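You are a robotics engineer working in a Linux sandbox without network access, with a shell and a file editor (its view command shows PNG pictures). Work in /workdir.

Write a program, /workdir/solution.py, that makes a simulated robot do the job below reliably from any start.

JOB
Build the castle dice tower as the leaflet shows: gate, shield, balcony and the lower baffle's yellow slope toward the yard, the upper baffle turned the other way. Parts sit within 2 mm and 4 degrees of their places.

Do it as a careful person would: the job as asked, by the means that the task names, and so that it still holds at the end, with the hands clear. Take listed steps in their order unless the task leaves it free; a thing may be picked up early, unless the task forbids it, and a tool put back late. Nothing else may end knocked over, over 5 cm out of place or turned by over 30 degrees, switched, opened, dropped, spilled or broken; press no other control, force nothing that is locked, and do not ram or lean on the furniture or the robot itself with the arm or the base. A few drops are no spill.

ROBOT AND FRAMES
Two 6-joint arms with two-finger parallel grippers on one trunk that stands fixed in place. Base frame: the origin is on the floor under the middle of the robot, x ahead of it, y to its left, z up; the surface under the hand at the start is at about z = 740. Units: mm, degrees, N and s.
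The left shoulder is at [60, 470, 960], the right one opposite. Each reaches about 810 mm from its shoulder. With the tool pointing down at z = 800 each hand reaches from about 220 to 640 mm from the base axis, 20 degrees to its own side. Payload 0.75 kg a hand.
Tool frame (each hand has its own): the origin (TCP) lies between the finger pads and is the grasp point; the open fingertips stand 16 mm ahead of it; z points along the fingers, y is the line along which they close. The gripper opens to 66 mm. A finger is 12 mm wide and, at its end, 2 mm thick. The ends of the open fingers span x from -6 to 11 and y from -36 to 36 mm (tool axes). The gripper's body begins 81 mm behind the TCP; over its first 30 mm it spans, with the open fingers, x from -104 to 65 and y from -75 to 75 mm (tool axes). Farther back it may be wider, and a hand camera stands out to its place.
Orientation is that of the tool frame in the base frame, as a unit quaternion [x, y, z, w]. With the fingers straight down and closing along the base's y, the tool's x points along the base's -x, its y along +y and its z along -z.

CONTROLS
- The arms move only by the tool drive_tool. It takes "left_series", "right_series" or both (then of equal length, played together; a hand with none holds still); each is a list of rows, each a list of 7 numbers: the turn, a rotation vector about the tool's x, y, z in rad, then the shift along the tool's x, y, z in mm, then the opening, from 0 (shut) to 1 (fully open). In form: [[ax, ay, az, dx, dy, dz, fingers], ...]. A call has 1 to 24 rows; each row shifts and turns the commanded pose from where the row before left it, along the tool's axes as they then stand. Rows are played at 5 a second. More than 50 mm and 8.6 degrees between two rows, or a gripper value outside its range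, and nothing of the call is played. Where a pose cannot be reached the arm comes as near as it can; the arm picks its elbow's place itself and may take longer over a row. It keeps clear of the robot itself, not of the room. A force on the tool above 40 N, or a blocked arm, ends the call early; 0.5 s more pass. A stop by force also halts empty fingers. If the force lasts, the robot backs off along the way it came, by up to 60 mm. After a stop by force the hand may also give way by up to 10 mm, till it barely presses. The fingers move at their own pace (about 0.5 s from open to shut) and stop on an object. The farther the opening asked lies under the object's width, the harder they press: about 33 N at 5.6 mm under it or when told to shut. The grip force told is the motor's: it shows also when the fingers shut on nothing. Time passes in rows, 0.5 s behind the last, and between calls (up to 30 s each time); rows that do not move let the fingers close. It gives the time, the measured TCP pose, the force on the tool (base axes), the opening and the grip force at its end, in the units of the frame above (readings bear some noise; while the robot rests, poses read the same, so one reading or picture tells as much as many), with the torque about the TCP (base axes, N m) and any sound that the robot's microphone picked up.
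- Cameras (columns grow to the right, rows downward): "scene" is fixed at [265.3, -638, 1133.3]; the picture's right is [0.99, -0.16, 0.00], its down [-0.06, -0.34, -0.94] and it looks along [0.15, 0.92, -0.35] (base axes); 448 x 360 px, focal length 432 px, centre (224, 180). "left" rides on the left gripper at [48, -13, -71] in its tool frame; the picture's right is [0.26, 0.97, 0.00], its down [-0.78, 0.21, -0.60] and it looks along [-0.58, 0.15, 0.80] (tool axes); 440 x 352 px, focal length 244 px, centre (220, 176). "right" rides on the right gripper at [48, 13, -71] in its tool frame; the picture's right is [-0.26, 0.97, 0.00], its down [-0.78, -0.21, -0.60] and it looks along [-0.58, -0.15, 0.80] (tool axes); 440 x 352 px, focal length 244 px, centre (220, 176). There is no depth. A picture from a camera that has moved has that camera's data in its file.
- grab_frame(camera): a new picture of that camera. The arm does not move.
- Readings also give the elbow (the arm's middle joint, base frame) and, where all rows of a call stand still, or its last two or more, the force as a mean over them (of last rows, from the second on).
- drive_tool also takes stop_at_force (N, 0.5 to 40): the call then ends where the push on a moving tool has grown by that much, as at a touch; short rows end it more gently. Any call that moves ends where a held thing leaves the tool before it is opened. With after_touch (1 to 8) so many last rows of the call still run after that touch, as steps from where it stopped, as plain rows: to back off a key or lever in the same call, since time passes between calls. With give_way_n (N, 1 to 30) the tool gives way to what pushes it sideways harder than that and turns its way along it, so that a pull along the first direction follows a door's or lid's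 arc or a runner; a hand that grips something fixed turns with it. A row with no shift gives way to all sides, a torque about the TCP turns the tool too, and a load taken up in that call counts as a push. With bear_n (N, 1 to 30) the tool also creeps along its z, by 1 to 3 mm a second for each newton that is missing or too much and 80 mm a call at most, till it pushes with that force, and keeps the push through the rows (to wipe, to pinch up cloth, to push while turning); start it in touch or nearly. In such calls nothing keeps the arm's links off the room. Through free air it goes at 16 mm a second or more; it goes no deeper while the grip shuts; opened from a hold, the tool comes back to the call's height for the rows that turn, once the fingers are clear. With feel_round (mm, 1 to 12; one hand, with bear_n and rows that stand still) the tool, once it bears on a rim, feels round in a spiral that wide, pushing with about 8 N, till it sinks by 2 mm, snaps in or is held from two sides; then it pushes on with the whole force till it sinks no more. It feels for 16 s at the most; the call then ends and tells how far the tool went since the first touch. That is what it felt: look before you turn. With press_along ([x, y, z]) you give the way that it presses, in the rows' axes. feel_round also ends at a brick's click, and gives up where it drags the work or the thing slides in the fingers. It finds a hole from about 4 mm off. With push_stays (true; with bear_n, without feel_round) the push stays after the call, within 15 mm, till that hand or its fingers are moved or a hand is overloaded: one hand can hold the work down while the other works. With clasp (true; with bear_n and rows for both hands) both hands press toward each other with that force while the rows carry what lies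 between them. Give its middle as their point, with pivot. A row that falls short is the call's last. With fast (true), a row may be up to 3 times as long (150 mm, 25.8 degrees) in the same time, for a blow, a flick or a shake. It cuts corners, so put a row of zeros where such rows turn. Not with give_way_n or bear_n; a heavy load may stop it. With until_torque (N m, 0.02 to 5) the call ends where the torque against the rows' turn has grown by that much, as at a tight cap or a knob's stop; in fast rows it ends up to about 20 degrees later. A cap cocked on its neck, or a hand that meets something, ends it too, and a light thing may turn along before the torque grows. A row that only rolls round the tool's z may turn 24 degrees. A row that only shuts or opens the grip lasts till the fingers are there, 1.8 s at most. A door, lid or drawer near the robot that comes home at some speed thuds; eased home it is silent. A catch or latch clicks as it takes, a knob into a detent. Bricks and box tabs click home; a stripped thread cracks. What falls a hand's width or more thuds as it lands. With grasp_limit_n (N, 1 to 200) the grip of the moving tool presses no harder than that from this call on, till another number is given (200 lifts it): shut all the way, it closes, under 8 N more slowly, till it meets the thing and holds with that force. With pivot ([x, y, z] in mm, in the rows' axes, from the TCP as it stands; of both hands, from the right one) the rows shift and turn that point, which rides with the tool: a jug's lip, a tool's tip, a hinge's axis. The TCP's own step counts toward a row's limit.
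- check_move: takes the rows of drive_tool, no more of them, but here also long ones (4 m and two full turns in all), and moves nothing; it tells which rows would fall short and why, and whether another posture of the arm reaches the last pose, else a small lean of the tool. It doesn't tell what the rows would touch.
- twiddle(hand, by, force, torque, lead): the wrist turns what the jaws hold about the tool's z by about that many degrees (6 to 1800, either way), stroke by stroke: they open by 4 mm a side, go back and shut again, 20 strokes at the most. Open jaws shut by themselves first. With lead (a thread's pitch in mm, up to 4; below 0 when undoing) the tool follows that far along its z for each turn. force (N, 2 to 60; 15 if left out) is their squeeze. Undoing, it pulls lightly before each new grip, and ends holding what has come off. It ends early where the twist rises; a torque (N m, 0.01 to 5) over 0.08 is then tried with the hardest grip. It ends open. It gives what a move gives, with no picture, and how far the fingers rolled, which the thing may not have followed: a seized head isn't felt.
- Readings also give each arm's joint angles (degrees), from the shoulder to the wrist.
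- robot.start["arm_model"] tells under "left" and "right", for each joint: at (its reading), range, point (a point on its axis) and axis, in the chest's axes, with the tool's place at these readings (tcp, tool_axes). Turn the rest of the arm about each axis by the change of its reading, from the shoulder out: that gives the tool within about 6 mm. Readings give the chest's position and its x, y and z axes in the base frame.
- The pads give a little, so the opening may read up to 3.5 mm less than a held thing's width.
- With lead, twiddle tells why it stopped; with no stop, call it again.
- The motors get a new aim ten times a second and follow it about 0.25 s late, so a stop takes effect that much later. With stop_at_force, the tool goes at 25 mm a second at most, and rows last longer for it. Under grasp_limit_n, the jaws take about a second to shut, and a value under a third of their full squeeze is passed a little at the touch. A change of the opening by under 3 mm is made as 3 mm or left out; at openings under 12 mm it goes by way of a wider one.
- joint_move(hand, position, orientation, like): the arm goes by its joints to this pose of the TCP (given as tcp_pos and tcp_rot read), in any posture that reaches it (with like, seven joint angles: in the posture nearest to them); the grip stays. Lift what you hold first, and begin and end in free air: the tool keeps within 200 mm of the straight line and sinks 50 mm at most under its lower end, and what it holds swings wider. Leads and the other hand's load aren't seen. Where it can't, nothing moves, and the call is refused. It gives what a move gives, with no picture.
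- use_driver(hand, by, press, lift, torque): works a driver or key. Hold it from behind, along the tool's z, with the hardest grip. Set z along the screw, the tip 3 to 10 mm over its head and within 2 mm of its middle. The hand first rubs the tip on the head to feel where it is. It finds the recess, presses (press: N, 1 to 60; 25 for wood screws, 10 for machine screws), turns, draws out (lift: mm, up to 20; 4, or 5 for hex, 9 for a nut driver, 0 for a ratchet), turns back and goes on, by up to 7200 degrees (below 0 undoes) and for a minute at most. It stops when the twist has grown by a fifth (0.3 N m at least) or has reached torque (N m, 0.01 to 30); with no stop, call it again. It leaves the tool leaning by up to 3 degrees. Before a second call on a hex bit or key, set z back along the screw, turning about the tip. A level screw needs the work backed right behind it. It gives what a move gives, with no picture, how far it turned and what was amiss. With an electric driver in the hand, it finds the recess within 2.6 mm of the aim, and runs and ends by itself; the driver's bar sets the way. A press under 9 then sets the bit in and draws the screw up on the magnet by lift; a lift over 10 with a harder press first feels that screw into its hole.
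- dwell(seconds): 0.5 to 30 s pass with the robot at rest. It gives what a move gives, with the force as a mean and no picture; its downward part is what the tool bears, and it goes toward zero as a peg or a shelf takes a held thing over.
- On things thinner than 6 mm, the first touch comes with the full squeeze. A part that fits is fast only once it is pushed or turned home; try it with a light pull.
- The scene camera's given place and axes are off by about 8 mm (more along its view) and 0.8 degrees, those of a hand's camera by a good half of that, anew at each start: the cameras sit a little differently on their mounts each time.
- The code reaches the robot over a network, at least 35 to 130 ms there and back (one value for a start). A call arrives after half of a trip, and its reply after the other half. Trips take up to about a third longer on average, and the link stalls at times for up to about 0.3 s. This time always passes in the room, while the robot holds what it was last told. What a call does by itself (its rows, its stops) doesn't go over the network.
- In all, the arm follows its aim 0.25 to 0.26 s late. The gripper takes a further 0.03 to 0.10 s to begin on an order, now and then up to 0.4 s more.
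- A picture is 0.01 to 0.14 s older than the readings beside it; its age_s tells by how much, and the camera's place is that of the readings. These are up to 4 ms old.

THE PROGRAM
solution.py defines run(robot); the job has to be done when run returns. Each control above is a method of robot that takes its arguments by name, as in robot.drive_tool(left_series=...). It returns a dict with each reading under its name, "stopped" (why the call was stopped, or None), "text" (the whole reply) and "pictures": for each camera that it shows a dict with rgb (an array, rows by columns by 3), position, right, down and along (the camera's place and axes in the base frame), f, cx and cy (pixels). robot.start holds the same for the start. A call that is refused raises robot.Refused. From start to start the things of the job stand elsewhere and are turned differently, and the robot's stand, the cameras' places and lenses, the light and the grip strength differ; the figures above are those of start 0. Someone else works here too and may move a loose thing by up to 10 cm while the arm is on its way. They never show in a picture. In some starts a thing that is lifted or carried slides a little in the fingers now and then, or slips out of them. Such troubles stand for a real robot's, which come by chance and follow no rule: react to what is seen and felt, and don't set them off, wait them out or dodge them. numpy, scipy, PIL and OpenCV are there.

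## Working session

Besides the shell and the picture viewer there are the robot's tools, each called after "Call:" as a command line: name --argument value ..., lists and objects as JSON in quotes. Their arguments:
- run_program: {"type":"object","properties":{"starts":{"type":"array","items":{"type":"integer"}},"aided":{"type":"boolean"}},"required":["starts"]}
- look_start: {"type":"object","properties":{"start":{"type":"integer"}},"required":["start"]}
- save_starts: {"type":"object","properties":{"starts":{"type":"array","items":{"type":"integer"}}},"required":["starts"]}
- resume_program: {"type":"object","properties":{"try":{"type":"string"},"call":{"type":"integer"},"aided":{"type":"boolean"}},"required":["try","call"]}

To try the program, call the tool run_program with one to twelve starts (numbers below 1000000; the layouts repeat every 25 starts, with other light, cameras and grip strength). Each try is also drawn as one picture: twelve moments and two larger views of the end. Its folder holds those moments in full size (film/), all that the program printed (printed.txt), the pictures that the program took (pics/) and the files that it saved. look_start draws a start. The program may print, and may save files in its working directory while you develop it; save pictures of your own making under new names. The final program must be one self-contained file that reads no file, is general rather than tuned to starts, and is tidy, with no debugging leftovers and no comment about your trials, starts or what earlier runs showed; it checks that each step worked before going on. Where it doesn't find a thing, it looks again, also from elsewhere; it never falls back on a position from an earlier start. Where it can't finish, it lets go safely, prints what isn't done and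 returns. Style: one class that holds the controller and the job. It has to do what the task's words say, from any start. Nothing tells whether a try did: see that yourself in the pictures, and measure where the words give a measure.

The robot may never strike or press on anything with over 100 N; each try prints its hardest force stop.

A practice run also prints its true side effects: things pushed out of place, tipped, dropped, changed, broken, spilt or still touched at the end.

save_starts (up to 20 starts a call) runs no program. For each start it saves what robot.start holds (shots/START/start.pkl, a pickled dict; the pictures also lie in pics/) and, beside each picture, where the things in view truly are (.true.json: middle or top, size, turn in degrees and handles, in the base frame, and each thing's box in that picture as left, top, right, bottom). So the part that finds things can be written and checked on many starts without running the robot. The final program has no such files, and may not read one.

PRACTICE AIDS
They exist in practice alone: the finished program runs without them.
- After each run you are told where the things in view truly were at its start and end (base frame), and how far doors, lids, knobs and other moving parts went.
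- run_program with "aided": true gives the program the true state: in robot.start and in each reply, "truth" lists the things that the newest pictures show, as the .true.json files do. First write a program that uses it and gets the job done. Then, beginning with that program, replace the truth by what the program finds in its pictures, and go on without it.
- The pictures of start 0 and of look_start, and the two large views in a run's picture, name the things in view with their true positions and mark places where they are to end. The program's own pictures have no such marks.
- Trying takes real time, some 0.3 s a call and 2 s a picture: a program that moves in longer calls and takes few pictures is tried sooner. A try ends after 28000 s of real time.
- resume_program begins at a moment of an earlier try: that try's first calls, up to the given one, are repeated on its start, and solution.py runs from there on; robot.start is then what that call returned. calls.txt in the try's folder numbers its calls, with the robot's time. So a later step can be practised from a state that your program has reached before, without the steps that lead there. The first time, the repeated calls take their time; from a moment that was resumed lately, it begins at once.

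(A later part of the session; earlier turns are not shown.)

```bash
cd /workdir; ls runs/003_start0 runs/003_start0/*/; head -c 5000 runs/003_start0/printed.txt; cat runs/003_start0/calls.txt | cut -c1-200; python3 - <<'E'
import pickle
for s in range(12):
    d=pickle.load(open(f'/workdir/shots/{s}/start.pkl','rb'))
    print(s,d['arm_model']['left']['point'][1],d['arm_model']['right']['point'][1], d['chest axes'])
E
```

```text
runs/003_start0:
calls.txt
film
film.png
log.pkl
pics
printed.txt
solution.py

runs/003_start0/film/:
00_0s.png
01_0s.png
02_5s.png
03_5s.png
04_5s.png
05_11s.png
06_11s.png
07_17s.png
08_17s.png
09_17s.png
10_21s.png
11_21s.png

runs/003_start0/pics/:
000_left.json
000_left.png
000_right.json
000_right.png
000_scene.json
000_scene.png
011_left.json
011_left.png
014_left.json
014_left.png
016_left.json
016_left.png
018_left.json
018_left.png
020_left.json
020_left.png
023_left.json
023_left.png
025_left.json
025_left.png
027_left.json
027_left.png
029_left.json
029_left.png
/workdir/runs/003_start0 ['.link', 'solution.py', 'printed.txt', 'pics'] True 2
[{'name': 'castle courtyard', 'centre': [342.0, 100.0, 754.0], 'size': [96.0, 152.0, 29.0], 'yaw': 135.0, 'tilt': 0, 'foot_top_z': [740.0, 769.0]}, {'name': 'beige ramp', 'centre': [249.0, 256.0, 755.0], 'size': [43.0, 55.0, 31.0], 'yaw': 52.0, 'tilt': 0, 'foot_top_z': [740.0, 771.0]}, {'name': 'gate storey', 'centre': [396.0, 261.0, 762.0], 'size': [54.0, 66.0, 45.0], 'yaw': 37.0, 'tilt': 0, 'foot_top_z': [740.0, 785.0]}, {'name': 'baffle floor', 'centre': [483.0, 280.0, 750.0], 'size': [54.0, 66.0, 21.0], 'yaw': 2.0, 'tilt': 0, 'foot_top_z': [740.0, 761.0]}, {'name': 'shield storey', 'centre': [535.0, -51.0, 756.0], 'size': [54.0, 66.0, 33.0], 'yaw': 153.0, 'tilt': 0, 'foot_top_z': [740.0, 773.0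]}, {'name': 'baffle floor', 'centre': [574.0, 348.0, 750.0], 'size': [54.0, 66.0, 21.0], 'yaw': 16.0, 'tilt': 0, 'foot_top_z': [740.0, 761.0]}, {'name': 'balcony storey', 'centre': [377.0, -77.0, 756.0], 'size': [54.0, 75.0, 33.0], 'yaw': -26.0, 'tilt': 0, 'foot_top_z': [740.0, 773.0]}, {'name': 'battlements', 'centre': [560.0, 172.0, 755.0], 'size': [58.0, 70.0, 30.0], 'yaw': 74.0, 'tilt': 0, 'foot_top_z': [740.0, 770.0]}, {'name': 'red roofed turret', 'centre': [537.0, 104.0, 758.0], 'size': [20.0, 20.0, 37.0], 'yaw': -86.0, 'tilt': 0, 'foot_top_z': [740.0, 777.0]}, {'name': 'leaflet', 'centre': [737.0, 79.0, 873.0], 'size': [420.0, 193.0, 265.0], 'yaw': -91.0, 'tilt': 0, 'foot_top_z': [740.0, 1005.0]}]
right cmd [ 330. -300. 1000.] err [ 1.9  3.3 -3.7] [-0.11  0.57  0.  ] None [] 2.0 [10.5, 7.1, 2.6]
clock: 2.0
left_tcp_pos: [396.9, 264.8, 1057.1]
left_tcp_rot: [0.001, 1.0, 0.004, -0.004]
left_wrist_force: [-0.8, 0.5, 0.8]
left_torque: [0.08, 0.01, 0.0]
left_finger_gap: 66.0
left_grip_force: 0.0
left_joint angles: [31.4, 7.2, 0.0, 81.5, 0.0, 91.9, 31.2]
left_elbow: [143.0, 420.0, 1249.8]
right_tcp_pos: [331.9, -296.7, 996.3]
right_tcp_rot: [0.0, 1.0, -0.001, -0.005]
right_wrist_force: [10.5, 7.1, 2.6]
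right_torque: [-0.24, 0.16, 0.0]
right_finger_gap: 66.0
right_grip_force: 0.0
right_joint angles: [32.3, -5.1, 0.0, 108.3, 0.3, 77.5, 32.2]
right_elbow: [87.0, -452.8, 1264.1]
right joints allow a turn about the tool's z of: [140.0, -200.0]
chest position: [0.1, -0.2, 960.2]
chest axes: [[1.0, 0.0, 0.0], [0.0, 1.0, 0.0], [0.0, 0.0, 1.0]]
dict_keys(['stopped', 'text', 'clock', 'left_tcp_pos', 'left_tcp_rot', 'left_wrist_force', 'left_torque', 'left_finger_gap', 'left_grip_force', 'left_joint angles', 'left_elbow', 'right_tcp_pos', 'right_tcp_rot', 'right_wrist_force', 'right_torque', 'right_finger_gap', 'right_grip_force', 'right_joint angles', 'right_elbow', "right joints allow a turn about the tool's z of", 'chest position', 'chest axes', 'truth', 'pictures'])
right cmd [ 330. -300. 1000.] err [ 1.5  2.  -3.7] [-0.11  0.69 -0.11] None [] 2.8 [11.3, 7.9, 3.4]
right cmd [ 330. -300. 1000.] err [ 1.5  2.  -3.7] [-0.11  0.69 -0.11] None [] 3.6 [11.8, 8.7, 2.7]
right cmd [ 330. -301. 1000.] err [ 1.3  1.8 -3.5] [-0.11  0.57  0.  ] None [] 4.6 [11.2, 7.5, 2.0]
right cmd [ 330. -302. 1000.] err [ 2.1  2.  -3.8] [0.   0.57 0.  ] None [] 5.4 [9.2, 6.3, 3.3]
right cmd [ 330. -303. 1000.] err [ 1.8  1.6 -3.8] [0.   0.57 0.  ] None [] 6.2 [10.7, 7.6, 2.3]
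right cmd [ 330. -304. 1000.] err [ 1.3  1.2 -4.5] [-0.11  0.69  0.  ] None [] 7.0 [11.8, 6.9, 2.9]
right cmd [ 330. -305. 1000.] err [ 1.5  1.7 -4.1] [0.   0.57 0.  ] None [] 7.8 [11.6, 7.3, 2.4]
left cmd [689.7 208.8 983.4] err [-84.9  15.   25.9] [0.04 5.01 2.97] None [] 9.9 [-4.5, 2.8, 0.1]
left cmd [651.7 208.8 931.4] err [-88.5  16.    7.5] [1.38 7.09 3.02] None [] 11.3 [20.2, -10.3, 0.7]
left cmd [604.7 208.8 868.4] err [-95.4  14.3  15.6] [1.46 6.73 3.04] None [] 12.6 [15.2, -8.0, -1.5]
left cmd [689.7 108.8 983.4] err [-108.2   46.3   -5.6] [0.23 4.76 3.12] None [] 14.3 [-8.2, 5.2, -0.1]
left cmd [651.7 108.8 931.4] err [-115.    46.   -27.8] [1.97 7.15 3.  ] None [] 15.5 [20.8, -14.0, 0.6]
left cmd [604.7 108.8 868.4] err [-120.5   44.4  -18.3] [1.9  6.58 3.11] None [] 16.9 [14.1, -11.5, -4.2]
left cmd [689.7   8.8 983.4] err [-138.5   80.3  -43. ] [0.07 4.19 3.1 ] None [] 18.6 [-2.0, 1.6, 2.2]
left cmd [651.7   8.8 931.4] err [-147.5   83.5  -68.2] [2.41 7.   3.07] None [] 19.9 [19.3, -17.9, -2.1]
left cmd [604.7   8.8 868.4] err [-151.5   81.4  -59.6] [2.22 6.32 3.17] None [] 21.2 [13.3, -14.7, -5.8]
taken
dict_keys(['stopped', 'text', 'taken', 'truth', 'pictures'])
1 2.0 s drive_tool
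2 2.8 s drive_tool
3 3.6 s drive_tool
4 4.6 s drive_tool
5 5.4 s drive_tool
6 6.2 s drive_tool
7 7.0 s drive_tool
8 7.8 s drive_tool
9 9.9 s drive_tool
10 10.0 s grab_frame
11 11.3 s drive_tool
12 11.4 s grab_frame
13 12.6 s drive_tool
14 12.7 s grab_frame
15 14.3 s drive_tool
16 14.4 s grab_frame
17 15.5 s drive_tool
18 15.6 s grab_frame
19 16.9 s drive_tool
20 17.0 s grab_frame
21 18.6 s drive_tool
22 18.6 s grab_frame
23 19.9 s drive_tool
24 20.0 s grab_frame
25 21.2 s drive_tool
26 21.3 s grab_frame
0 [60.0, 470.0, 0.0] [60.0, -470.0, 0.0] [[1.0, 0.0, 0.0], [0.0, 1.0, 0.0], [0.0, 0.0, 1.0]]
1 [60.0, 470.0, 0.0] [60.0, -470.0, 0.0] [[1.0, 0.0, 0.0], [0.0, 1.0, 0.0], [0.0, 0.0, 1.0]]
2 [60.0, 470.0, 0.0] [60.0, -470.0, 0.0] [[1.0, -0.0002, 0.0], [0.0002, 1.0, 0.0], [0.0, 0.0, 1.0]]
3 [60.0, 470.0, 0.0] [60.0, -470.0, 0.0] [[1.0, 0.0, 0.0], [0.0, 1.0, 0.0], [0.0, 0.0, 1.0]]
4 [60.0, 470.0, 0.0] [60.0, -470.0, 0.0] [[1.0, -0.0002, 0.0], [0.0002, 1.0, 0.0], [0.0, 0.0, 1.0]]
5 [60.0, 470.0, 0.0] [60.0, -470.0, 0.0] [[1.0, 0.0, 0.0], [0.0, 1.0, 0.0], [0.0, 0.0, 1.0]]
6 [60.0, 470.0, 0.0] [60.0, -470.0, 0.0] [[1.0, 0.0, 0.0], [0.0, 1.0, 0.0], [0.0, 0.0, 1.0]]
7 [60.0, 470.0, 0.0] [60.0, -470.0, 0.0] [[1.0, -0.0005, 0.0], [0.0005, 1.0, 0.0], [0.0, 0.0, 1.0]]
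8 [60.0, 470.0, 0.0] [60.0, -470.0, 0.0] [[1.0, 0.0, 0.0], [0.0, 1.0, 0.0], [0.0, 0.0, 1.0]]
9 [60.0, 470.0, 0.0] [60.0, -470.0, 0.0] [[1.0, -0.0002, 0.0], [0.0002, 1.0, 0.0], [0.0, 0.0, 1.0]]
10 [60.0, 470.0, 0.0] [60.0, -470.0, 0.0] [[1.0, 0.0001, 0.0], [-0.0001, 1.0, 0.0], [0.0, 0.0, 1.0]]
11 [60.0, 470.0, 0.0] [60.0, -470.0, 0.0] [[1.0, 0.0, 0.0], [0.0, 1.0, 0.0], [0.0, 0.0, 1.0]]
```

View /workdir/runs/003_start0/film.png

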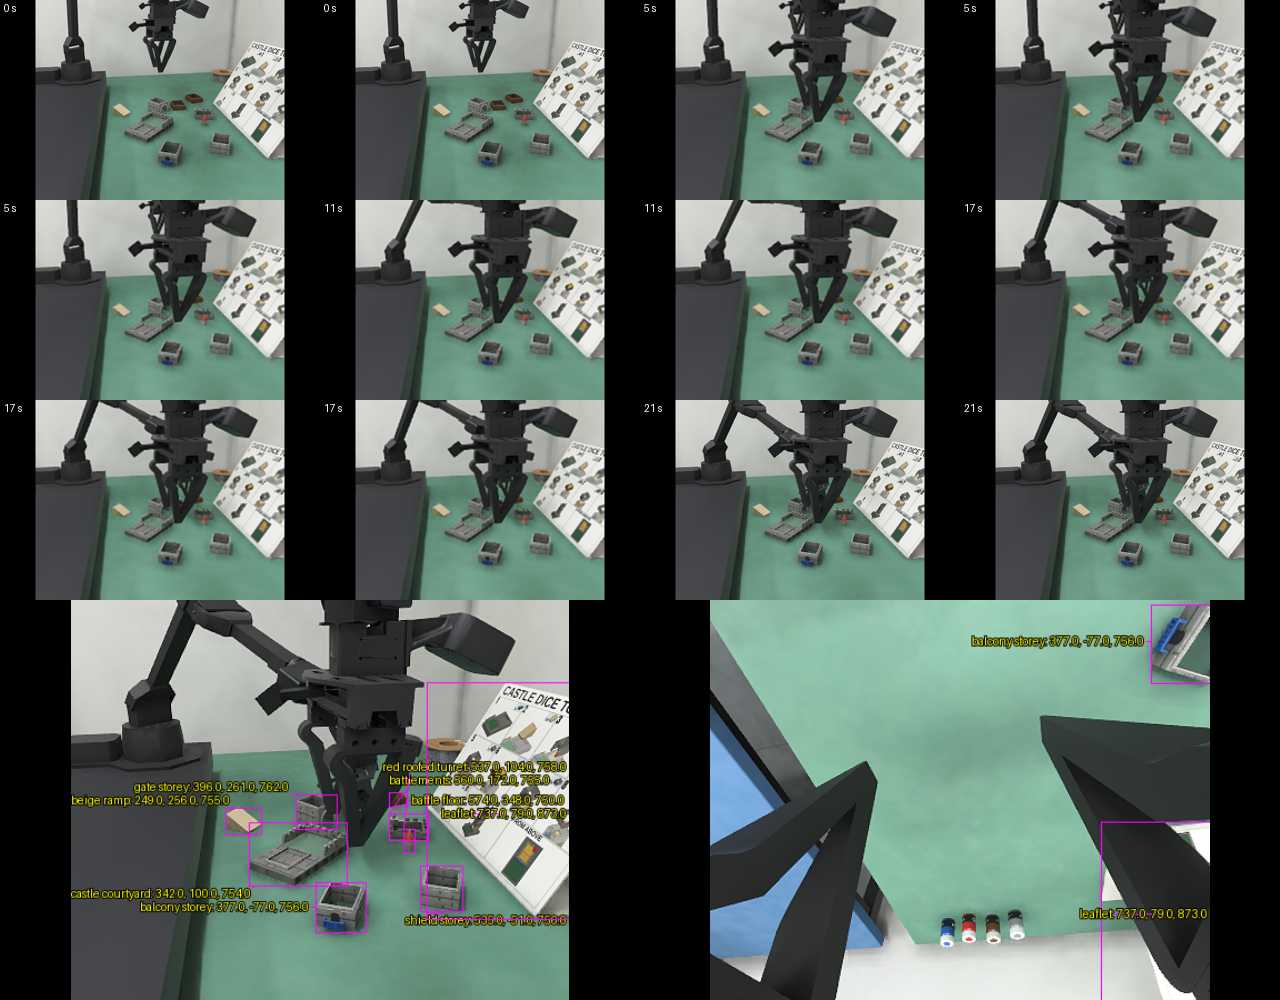

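```bash
cd /workdir; python3 - <<'E'
import cv2,glob,numpy as np
fs=sorted(glob.glob('runs/003_start0/pics/0[12]*_left.png'))
ims=[cv2.rotate(cv2.imread(f),cv2.ROTATE_180) for f in fs]
cv2.imwrite('tmp/a.png',np.vstack([np.hstack(ims[i:i+3]) for i in range(0,9,3)]))
E
```

```text
(no output)
```

View /workdir/tmp/a.png

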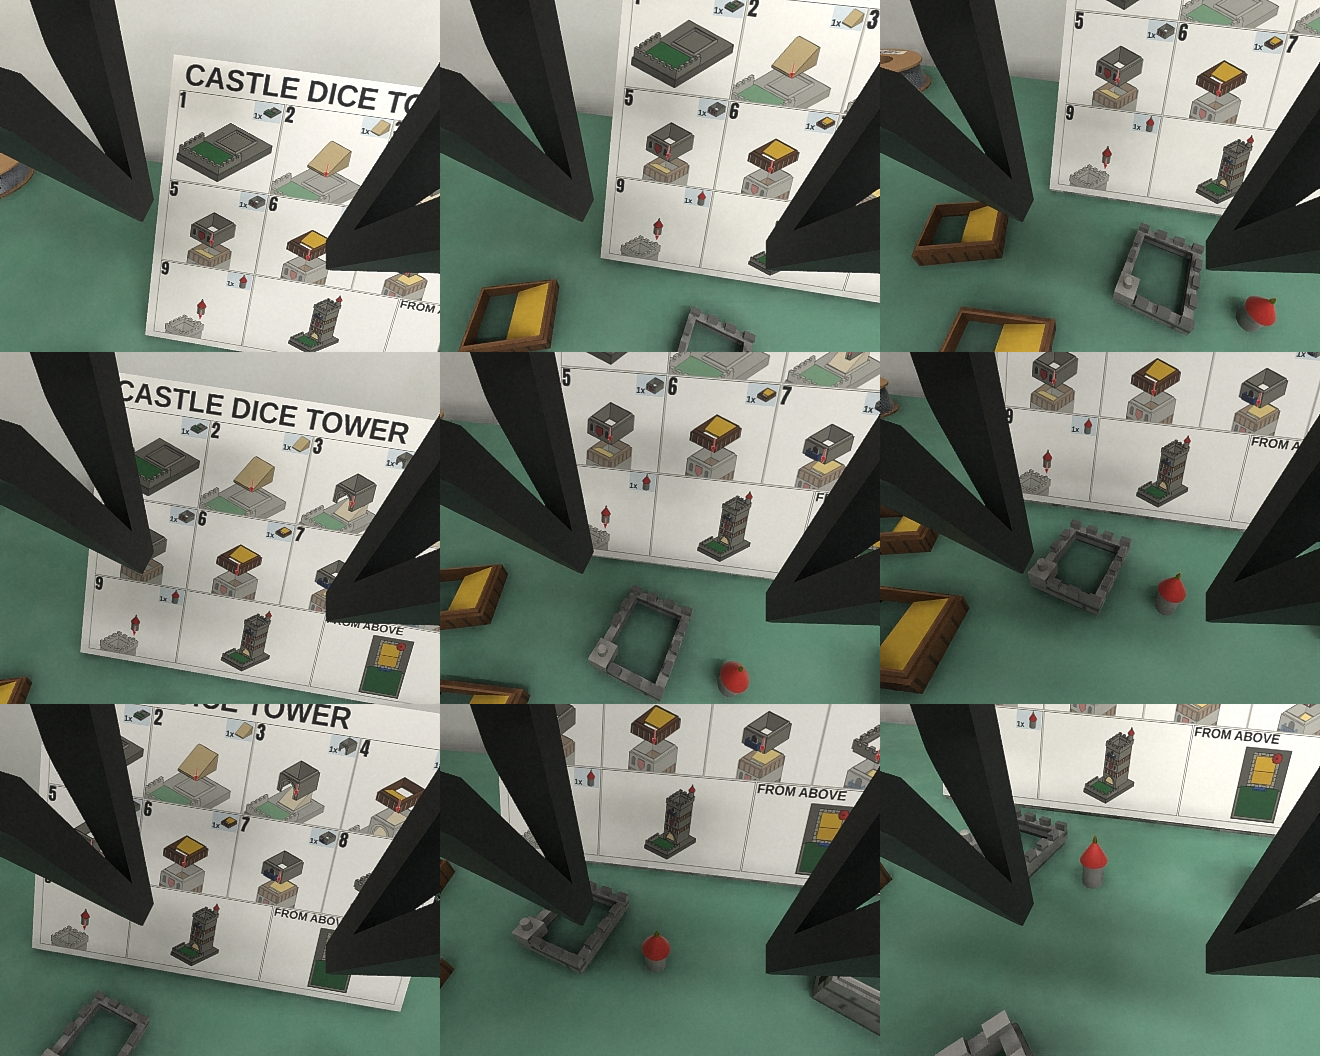

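```bash
cd /workdir; python3 - <<'E'
import pickle,numpy as np
np.set_printoptions(precision=5,suppress=True)
from scipy.spatial.transform import Rotation as Rot
for s in (0,1,5):
  d=pickle.load(open(f'/workdir/shots/{s}/start.pkl','rb'))
  for h in ('left','right'):
    p=d['pictures'][h]; R=Rot.from_quat(d[h+'_tcp_rot']).as_matrix()
    print(h,R.T@(p['position']-d[h+'_tcp_pos']),R.T@p['right'],R.T@p['down'],R.T@p['along'])
E
cat > dev.py <<'E'
import numpy as np, pickle
from scipy.spatial.transform import Rotation as Rot
DOWN=np.diag([-1.,1,-1])
SH={'left':np.array([60,470,960.]),'right':np.array([60,-470,960.])}
L1,L2,L3,OFF=305.9,300.,199.7,np.radians(11.31)
def rz(a): return Rot.from_euler('z',a,degrees=True).as_matrix()
def ry(a): return Rot.from_euler('y',a,degrees=True).as_matrix()
def rx(a): return Rot.from_euler('x',a,degrees=True).as_matrix()
def ik(h,p,R):
    w=p-L3*R[:,2]-SH[h]; r=np.hypot(w[0],w[1]); d=np.hypot(r,w[2])
    if d>L1+L2-0.5: return None
    az=np.arctan2(w[1],w[0])
    up=np.arctan2(r,w[2])-np.arccos((L1*L1+d*d-L2*L2)/(2*L1*d))
    fore=np.arctan2(r-L1*np.sin(up),w[2]-L1*np.cos(up))
    M=(rz(np.degrees(az))@ry(np.degrees(fore))).T@R
    q5=np.arctan2(M[1,2],M[0,2]); q6=np.arccos(M[2,2]); q7=np.arctan2(M[2,1],-M[2,0])
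    return np.degrees([az,up-OFF,fore-up+OFF,q5,q6,q7])
def ok(h,p,R,m=3):
    q=ik(h,p,R)
    return q is not None and -104+m<q[1]<70-m and 20<q[2]<178-m and abs(q[3])<120 and 12<q[4]<126-m and abs(q[5])<175-m
CAMP={'left':np.array([48,-13,-71.]),'right':np.array([48,13,-71.])}
ALONG={'left':np.array([-0.577,0.1525,0.8025]),'right':np.array([-0.577,-0.1525,0.8025])}
BODY=np.array([[x,y,z] for x in(-104,65) for y in(-75,75) for z in(-81,-111)]+[[x,y,16] for x in(-6,11) for y in(-36,36)]+[[65,0,-55]],float)
class X:
    def __init__(s,robot):
        s.r=robot; s.last=robot.start; s.log=[]
        s.op={'left':1,'right':1}
    def pose(s,h):
        return np.array(s.last[h+'_tcp_pos'],float), Rot.from_quat(s.last[h+'_tcp_rot']).as_matrix()
    def path(s,h,poses,verbose=True,**k):
        p0,R0=s.pose(h); rows=[]
        for p,R in poses:
            rv=Rot.from_matrix(R0.T@R).as_rotvec()
            n=int(max(1,np.ceil(np.linalg.norm(p-p0)/35),np.ceil(np.degrees(np.linalg.norm(rv))/8)))
            Rc=R0
            for i in range(n):
                rows.append([float(v) for v in [*(rv/n),*(Rc.T@(p-p0)/n),s.op[h]]]); Rc=Rc@Rot.from_rotvec(rv/n).as_matrix()
            p0,R0=p,R
        for i in range(0,len(rows),24):
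            s.last=s.r.drive_tool(**{h+'_series':rows[i:i+24]},**k)
            if s.last['stopped']: break
        q,Q=s.pose(h)
        if verbose: print(h,'cmd',np.round(p,1),'err',np.round(q-p,1),np.round(np.degrees(Rot.from_matrix(Q@R.T).as_rotvec()),2),s.last['stopped'],s.last['clock'],s.last[h+'_wrist_force'])
    def move(s,h,p,R,**k): s.path(h,[(np.array(p,float),R)],**k)
    def travel(s,h,p,R,zsafe=880):
        p0,R0=s.pose(h); q0=ik(h,p0,R0); q1=ik(h,p,R)
        if q0 is None:
            j=s.last[h+'_joint angles']; sg=-1 if h=='left' else 1
            q0=np.array([sg*j[0],j[1],j[3],-sg*-j[4],j[5],sg*j[6]])
        n=int(max(2,np.abs(q1-q0).max()/6))
        poses=[]
        for i in range(1,n+1):
            pp,RR=fk(h,q0+(q1-q0)*i/n)
            if i<n:
                low=(BODY@RR.T+pp)[:,2].min()
                pp=pp+[0,0,max(0,805-low)]
            poses.append((pp,RR))
        s.path(h,poses)
    def view(s,h,target,d,az,lean,roll=0):
        R=rz(az)@ry(-lean)@rx(roll)@DOWN
        cp=np.array(target)-d*(R@ALONG[h])
        return cp-R@CAMP[h],R
    def grab(s,h,tag=None):
        o=s.r.grab_frame(camera=h); s.log.append(dict(tag=tag,cam=h,pic=o['pictures'][h],truth=o.get('truth'),read={k:v for k,v in s.last.items() if k not in('pictures','text','truth')})); return o
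    def save(s): pickle.dump(s.log,open('log.pkl','wb'))
def fk(h,q):
    az,q2,q4,q5,q6,q7=q; up=np.radians(q2)+OFF; fore=np.radians(q2+q4)
    w=rz(az)@np.array([L1*np.sin(up)+L2*np.sin(fore),0,L1*np.cos(up)+L2*np.cos(fore)])+SH[h]
    R=rz(az)@ry(q2+q4)@rz(q5)@ry(q6)@rz(q7)
    return w+L3*R[:,2],R
E
python3 - <<'E'
import sys; sys.path.insert(0,'/workdir')
from dev import *
L=pickle.load(open('/workdir/shots/0/start.pkl','rb'))
for h in ('left','right'):
    p=np.array(L[h+'_tcp_pos']);R=Rot.from_quat(L[h+'_tcp_rot']).as_matrix()
    q=ik(h,p,R); print(q,L[h+'_joint angles'],fk(h,q)[0]-p)
E
```

```text
left [ 48.75394 -12.61729 -72.31505] [0.25766 0.96622 0.00129] [-0.77574  0.2078  -0.59579] [-0.57593  0.15241  0.80316]
right [ 46.8632   14.05519 -70.30108] [-0.25465  0.96707 -0.00094] [-0.77534 -0.20465 -0.59751] [-0.57803 -0.15136  0.80178]
left [ 48.75216 -13.11808 -72.21906] [0.25847 0.96602 0.00029] [-0.77423  0.20732 -0.59798] [-0.57771  0.15432  0.80156]
right [ 47.06535  13.63465 -70.53708] [-0.25415  0.96715  0.00093] [-0.77493 -0.20297 -0.59861] [-0.57872 -0.15278  0.80104]
left [ 48.88057 -12.87428 -72.44365] [ 0.25507  0.96689 -0.00339] [-0.77654  0.20275 -0.59663] [-0.57613  0.15486  0.80251]
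right [ 46.92197  13.49671 -70.25822] [-0.25553  0.96685 -0.0007 ] [-0.77653 -0.20564 -0.59554] [-0.57593 -0.15156  0.80331]
[-31.42223331   7.12615596  81.61571156   0.1528894   91.88807891
 -31.30344454] [31.4, 7.2, 0.0, 81.5, 0.0, 91.9, 31.2] [0.00000000e+00 5.68434189e-14 0.00000000e+00]
[ 5.37033022e+01  2.51657744e+01  6.35731380e+01 -3.76033700e-02
  9.20865495e+01  5.37022038e+01] [53.7, 25.2, 0.0, 63.5, -0.1, 92.1, 53.7] [5.68434189e-14 0.00000000e+00 0.00000000e+00]
```

```bash
cd /workdir; cat > solution.py <<'E'
import sys; sys.path.insert(0,'/workdir')
from dev import *
def run(robot):
    x=X(robot)
    T={}
    for t in robot.start['truth']: T.setdefault(t['name'],t)
    park={'left':(np.array([300,520,1000.]),DOWN),'right':(np.array([300,-520,1000.]),DOWN)}
    x.travel('right',*park['right'])
    def tour(h,name,d=125):
        c=np.array(T[name]['centre']); yaw=T[name]['yaw']
        for lean,azs in ((22,range(0,360,45)),(-25,(0,180,90,270))):
            azs=sorted(azs,key=lambda a:((a+yaw+180+(40 if h=='left' else -40))%360))
            for a in azs:
                dd=d
                while True:
                    p,R=x.view(h,c,dd,yaw+a,lean)
                    pts=BODY@R.T+p
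                    if pts[:,2].min()>792: break
                    dd+=5
                if not ok(h,p,R) or pts[:,0].min()<215 or pts[:,0].max()>640: continue
                x.travel(h,p,R); x.grab(h,(name,a,lean))
    for n in ('gate storey','baffle floor','castle courtyard','beige ramp','battlements','red roofed turret'): tour('left',n)
    x.travel('left',*park['left'])
    for n in ('balcony storey','shield storey'): tour('right',n)
    x.save()
E
```

```text
(no output)
```

Call:
run_program --starts '[0]' --aided true

```text
start 0: the program ran to its end; ended at 226 s after 101 calls; force stops 0; side effects: none; picture: runs/004_start0/film.png
truly, at the start (base frame, mm): castle courtyard middle [342.0, 100.0, 754.0], turned 135.0 degrees; beige ramp middle [249.0, 256.0, 755.0], turned 52.0 degrees; gate storey middle [396.0, 261.0, 762.0], turned 37.0 degrees; baffle floor middle [483.0, 280.0, 750.0], turned 2.0 degrees; shield storey middle [535.0, -51.0, 756.0], turned 153.0 degrees; baffle floor middle [574.0, 348.0, 750.0], turned 16.0 degrees; balcony storey middle [377.0, -77.0, 756.0], turned -26.0 degrees; battlements middle [560.0, 172.0, 755.0], turned 74.0 degrees; red roofed turret middle [537.0, 104.0, 758.0], turned -86.0 degrees; leaflet middle [737.0, 79.0, 873.0], turned -91.0 degrees
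truly, at the end (base frame, mm): castle courtyard middle [342.0, 100.0, 754.0], turned 135.0 degrees; beige ramp middle [249.0, 256.0, 755.0], turned 52.0 degrees; gate storey middle [396.0, 261.0, 762.0], turned 37.0 degrees; baffle floor middle [483.0, 280.0, 750.0], turned 2.0 degrees; shield storey middle [535.0, -51.0, 756.0], turned 153.0 degrees; baffle floor middle [574.0, 348.0, 750.0], turned 16.0 degrees; balcony storey middle [377.0, -77.0, 756.0], turned -26.0 degrees; battlements middle [560.0, 172.0, 755.0], turned 74.0 degrees; red roofed turret middle [537.0, 104.0, 758.0], turned -86.0 degrees; leaflet middle [737.0, 79.0, 873.0], turned -91.0 degrees
ft cmd [397.5 180.3 811.7] err [ -3.7  -0.1 -14.4] [ 0.66  1.38 -1.46] None 105.7 [12.8, -6.8, -4.6]
left cmd [324.5 196.  811.7] err [ 2.4 -0.   1.9] [-0.25 -0.34  0.4 ] None 108.4 [9.1, -6.1, -7.5]
left cmd [326.3 102.9 810.2] err [ 2.5 -0.5 10.4] [-1.03 -1.25  0.43] None 112.1 [-10.2, 14.4, 1.3]
left cmd [339.1  84.3 810.2] err [ -4.2   1.7 -14.6] [ 1.84  1.37 -0.46] None 116.9 [10.2, -9.8, -6.6]
left cmd [342.2 285.1 812.7] err [ 1.  -4.4  7.6] [-1.44 -1.07  0.3 ] None 126.0 [4.5, -3.3, 0.6]
left cmd [498.1 247.5 812.7] err [-3.2  0.6  3.8] [ 0.   -0.12 -0.47] None 129.9 [-7.4, 3.0, 4.2]
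left cmd [462.9 181.6 812.7] err [5.6 1.5 2.3] [-0.18 -0.21  0.51] None 133.7 [0.2, 0.6, 4.7]
left cmd [484.5 110.1 812.7] err [-1.9  1.5 -4.3] [-0.11  0.67 -0.2 ] None 136.0 [-12.0, 14.6, 0.6]
left cmd [575.2 177.1 811.2] err [-2.4 -2.  -7.4] [0.49 0.34 0.21] None 145.3 [8.0, -6.6, -0.7]
left cmd [554.9 187.2 811.2] err [2.2 1.3 7.6] [-0.27 -0.64 -0.13] None 148.8 [-20.7, 17.9, 1.8]
left cmd [513.9 194.5 813.1] err [ -5.9  -0.5 -17.8] [ 1.15  1.82 -0.38] None 151.2 [16.0, -6.7, -7.2]
left cmd [456.7 151.6 813.1] err [4.1 2.7 5. ] [-0.29 -0.75  0.6 ] None 154.3 [9.7, -6.8, -3.0]
left cmd [446.5  80.9 813.1] err [ 1.1 -0.1 12.7] [-0.52 -1.11  0.09] None 157.7 [-8.6, 13.0, 1.3]
left cmd [548.6 113.2 809.3] err [-3.6 -3.1 -0.6] [-0.01  0.27  0.23] None 165.4 [-13.4, 11.4, 3.3]
left cmd [546.2  92.4 809.3] err [ 0.8 -0.5  1.3] [ 0.   -0.23 -1.29] None 174.6 [-11.9, 8.3, 3.7]
left cmd [ 300.  520. 1000.] err [-0.7 -3.4 -6.9] [-1.15  0.23  1.03] None 179.4 [11.2, 1.3, 0.6]
right cmd [ 391.1 -169.3  811.1] err [ 3.9 -5.6  3.6] [-0.83 -0.7  -0.37] None 185.6 [-9.7, -7.4, 4.0]
right cmd [ 452.2 -132.3  811.1] err [ 1.   2.  -1.4] [ 0.38 -0.07 -0.45] None 187.8 [-17.6, -11.0, 1.9]
right cmd [391.  -69.2 812.2] err [ -1.   -2.5 -10.8] [-1.14  0.52  0.71] None 198.3 [6.9, 6.9, -3.1]
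right cmd [369.2 -63.  812.2] err [-0.5  2.  11.5] [ 0.68 -0.74 -0.12] None 201.9 [-10.3, -9.0, 2.0]
right cmd [363.  -84.8 812.2] err [ 0.5 -0.4 -0.7] [ 0.45  0.12 -0.59] None 205.3 [-13.4, -18.4, 2.1]
right cmd [384.8 -91.  812.2] err [ -1.   -3.5 -17.8] [-1.94  1.37 -0.32] None 209.7 [9.7, 14.2, -6.6]
right cmd [442.5 -63.5 811.1] err [-0.4  5.5 21.8] [ 1.95 -1.45  0.98] None 214.6 [-5.2, -6.3, 2.4]
right cmd [ 478.4 -125.2  811.1] err [-0.6 -0.1 -3.8] [-0.63  0.66  0.01] None 217.9 [5.9, 4.9, 1.2]
right cmd [549.1 -43.4 812.2] err [-0.4 -4.   2.2] [ 0.03 -0.06  0.01] None 225.4 [-17.3, -14.2, 3.2]
```

```bash
cd /workdir; cat > sheet.py <<'E'
import sys,pickle,cv2,numpy as np
# sheet.py log out scale cols idx...
L=pickle.load(open(sys.argv[1],'rb')); s=float(sys.argv[3]); cols=int(sys.argv[4])
idx=[]
for a in sys.argv[5:]:
    if '-' in a: i,j=a.split('-'); idx+=list(range(int(i),int(j)+1))
    else: idx.append(int(a))
ims=[]
for i in idx:
    im=cv2.rotate(L[i]['pic']['rgb'][:,:,::-1].copy(),cv2.ROTATE_180)
    im=cv2.resize(im,None,fx=s,fy=s,interpolation=cv2.INTER_CUBIC)
    cv2.putText(im,f"{i} {L[i]['tag']}",(5,15),0,0.45,(0,255,255),1); ims.append(im)
while len(ims)%cols: ims.append(np.zeros_like(ims[0]))
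cv2.imwrite(sys.argv[2],np.vstack([np.hstack(ims[i:i+cols]) for i in range(0,len(ims),cols)]))
E
python3 -c "
import pickle
L=pickle.load(open('runs/004_start0/log.pkl','rb'))
print([(i,l['tag']) for i,l in enumerate(L)])"; python3 sheet.py runs/004_start0/log.pkl tmp/a.png 1 4 0-15
```

```text
[(0, ('gate storey', 135, 22)), (1, ('gate storey', 180, 22)), (2, ('gate storey', 225, 22)), (3, ('gate storey', 45, 22)), (4, ('gate storey', 90, 22)), (5, ('gate storey', 180, -25)), (6, ('gate storey', 270, -25)), (7, ('gate storey', 0, -25)), (8, ('gate storey', 90, -25)), (9, ('baffle floor', 270, 22)), (10, ('baffle floor', 315, 22)), (11, ('baffle floor', 0, 22)), (12, ('baffle floor', 45, 22)), (13, ('baffle floor', 90, 22)), (14, ('baffle floor', 180, -25)), (15, ('baffle floor', 270, -25)), (16, ('baffle floor', 0, -25)), (17, ('baffle floor', 90, -25)), (18, ('castle courtyard', 45, 22)), (19, ('castle courtyard', 90, 22)), (20, ('castle courtyard', 135, 22)), (21, ('castle courtyard', 180, -25)), (22, ('castle courtyard', 270, -25)), (23, ('beige ramp', 135, 22)), (24, ('battlements', 225, 22)), (25, ('battlements', 270, 22)), (26, ('battlements', 315, 22)), (27, ('battlements', 90, -25)), (28, ('battlements', 180, -25)), (29, ('red roofed turret', 0, 22)), (30, ('red roofed turret', 45, 22)), (31, ('red roofed turret', 90, 22)), (32, ('red roofed turret', 270, -25)), (33, ('red roofed turret', 180, -25)), (34, ('balcony storey', 135, 22)), (35, ('balcony storey', 180, 22)), (36, ('balcony storey', 270, -25)), (37, ('balcony storey', 0, -25)), (38, ('balcony storey', 90, -25)), (39, ('balcony storey', 180, -25)), (40, ('shield storey', 225, 22)), (41, ('shield storey', 270, 22)), (42, ('shield storey', 90, -25))]
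```

View /workdir/tmp/a.png

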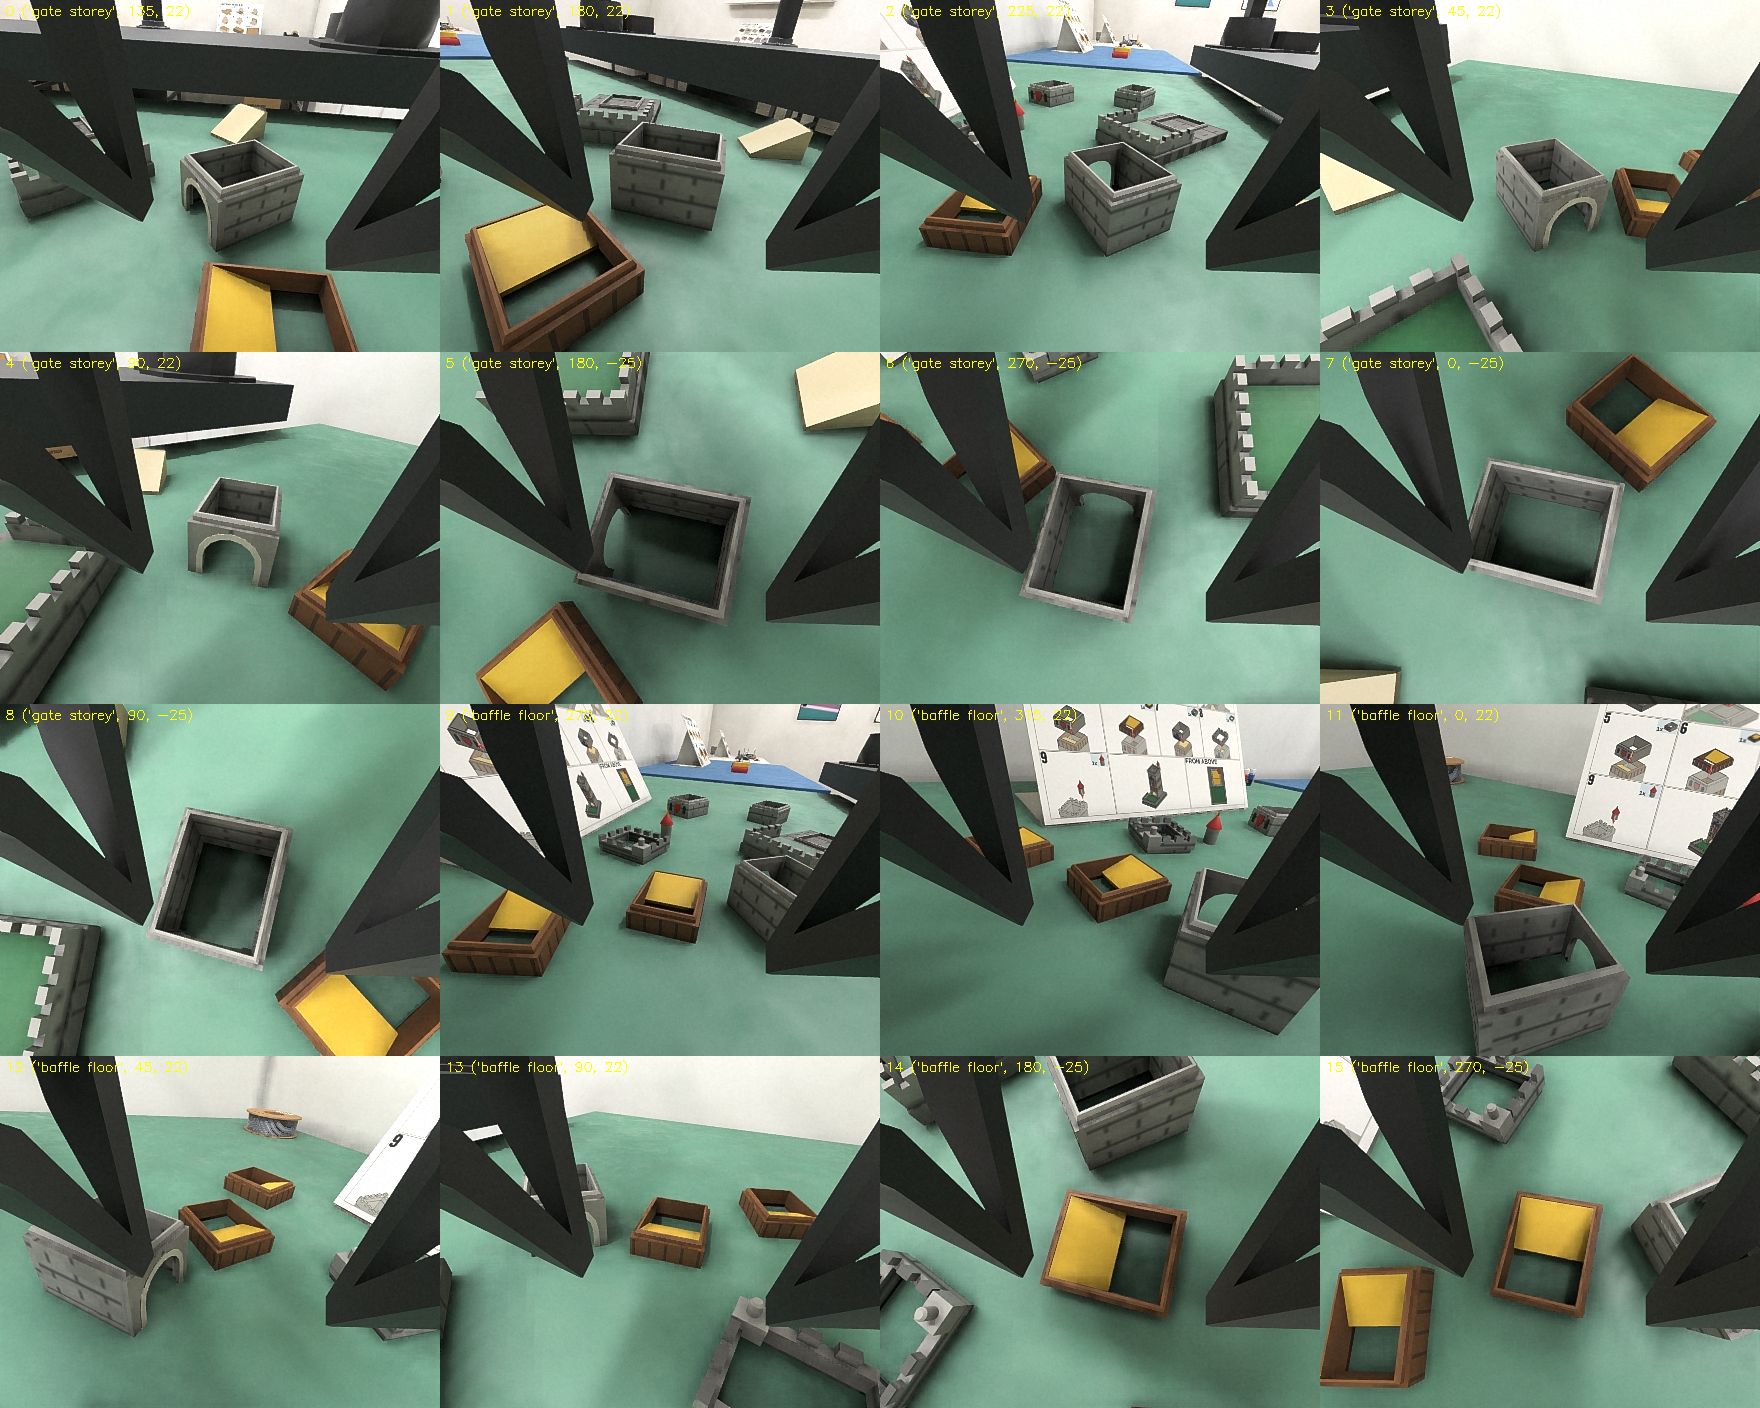

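```bash
cd /workdir; python3 sheet.py runs/004_start0/log.pkl tmp/a.png 1.3 3 18-26;  python3 sheet.py runs/004_start0/log.pkl tmp/b.png 1.2 3 27 29 31 34 35 36 40 41 42
```

```text
(no output)
```

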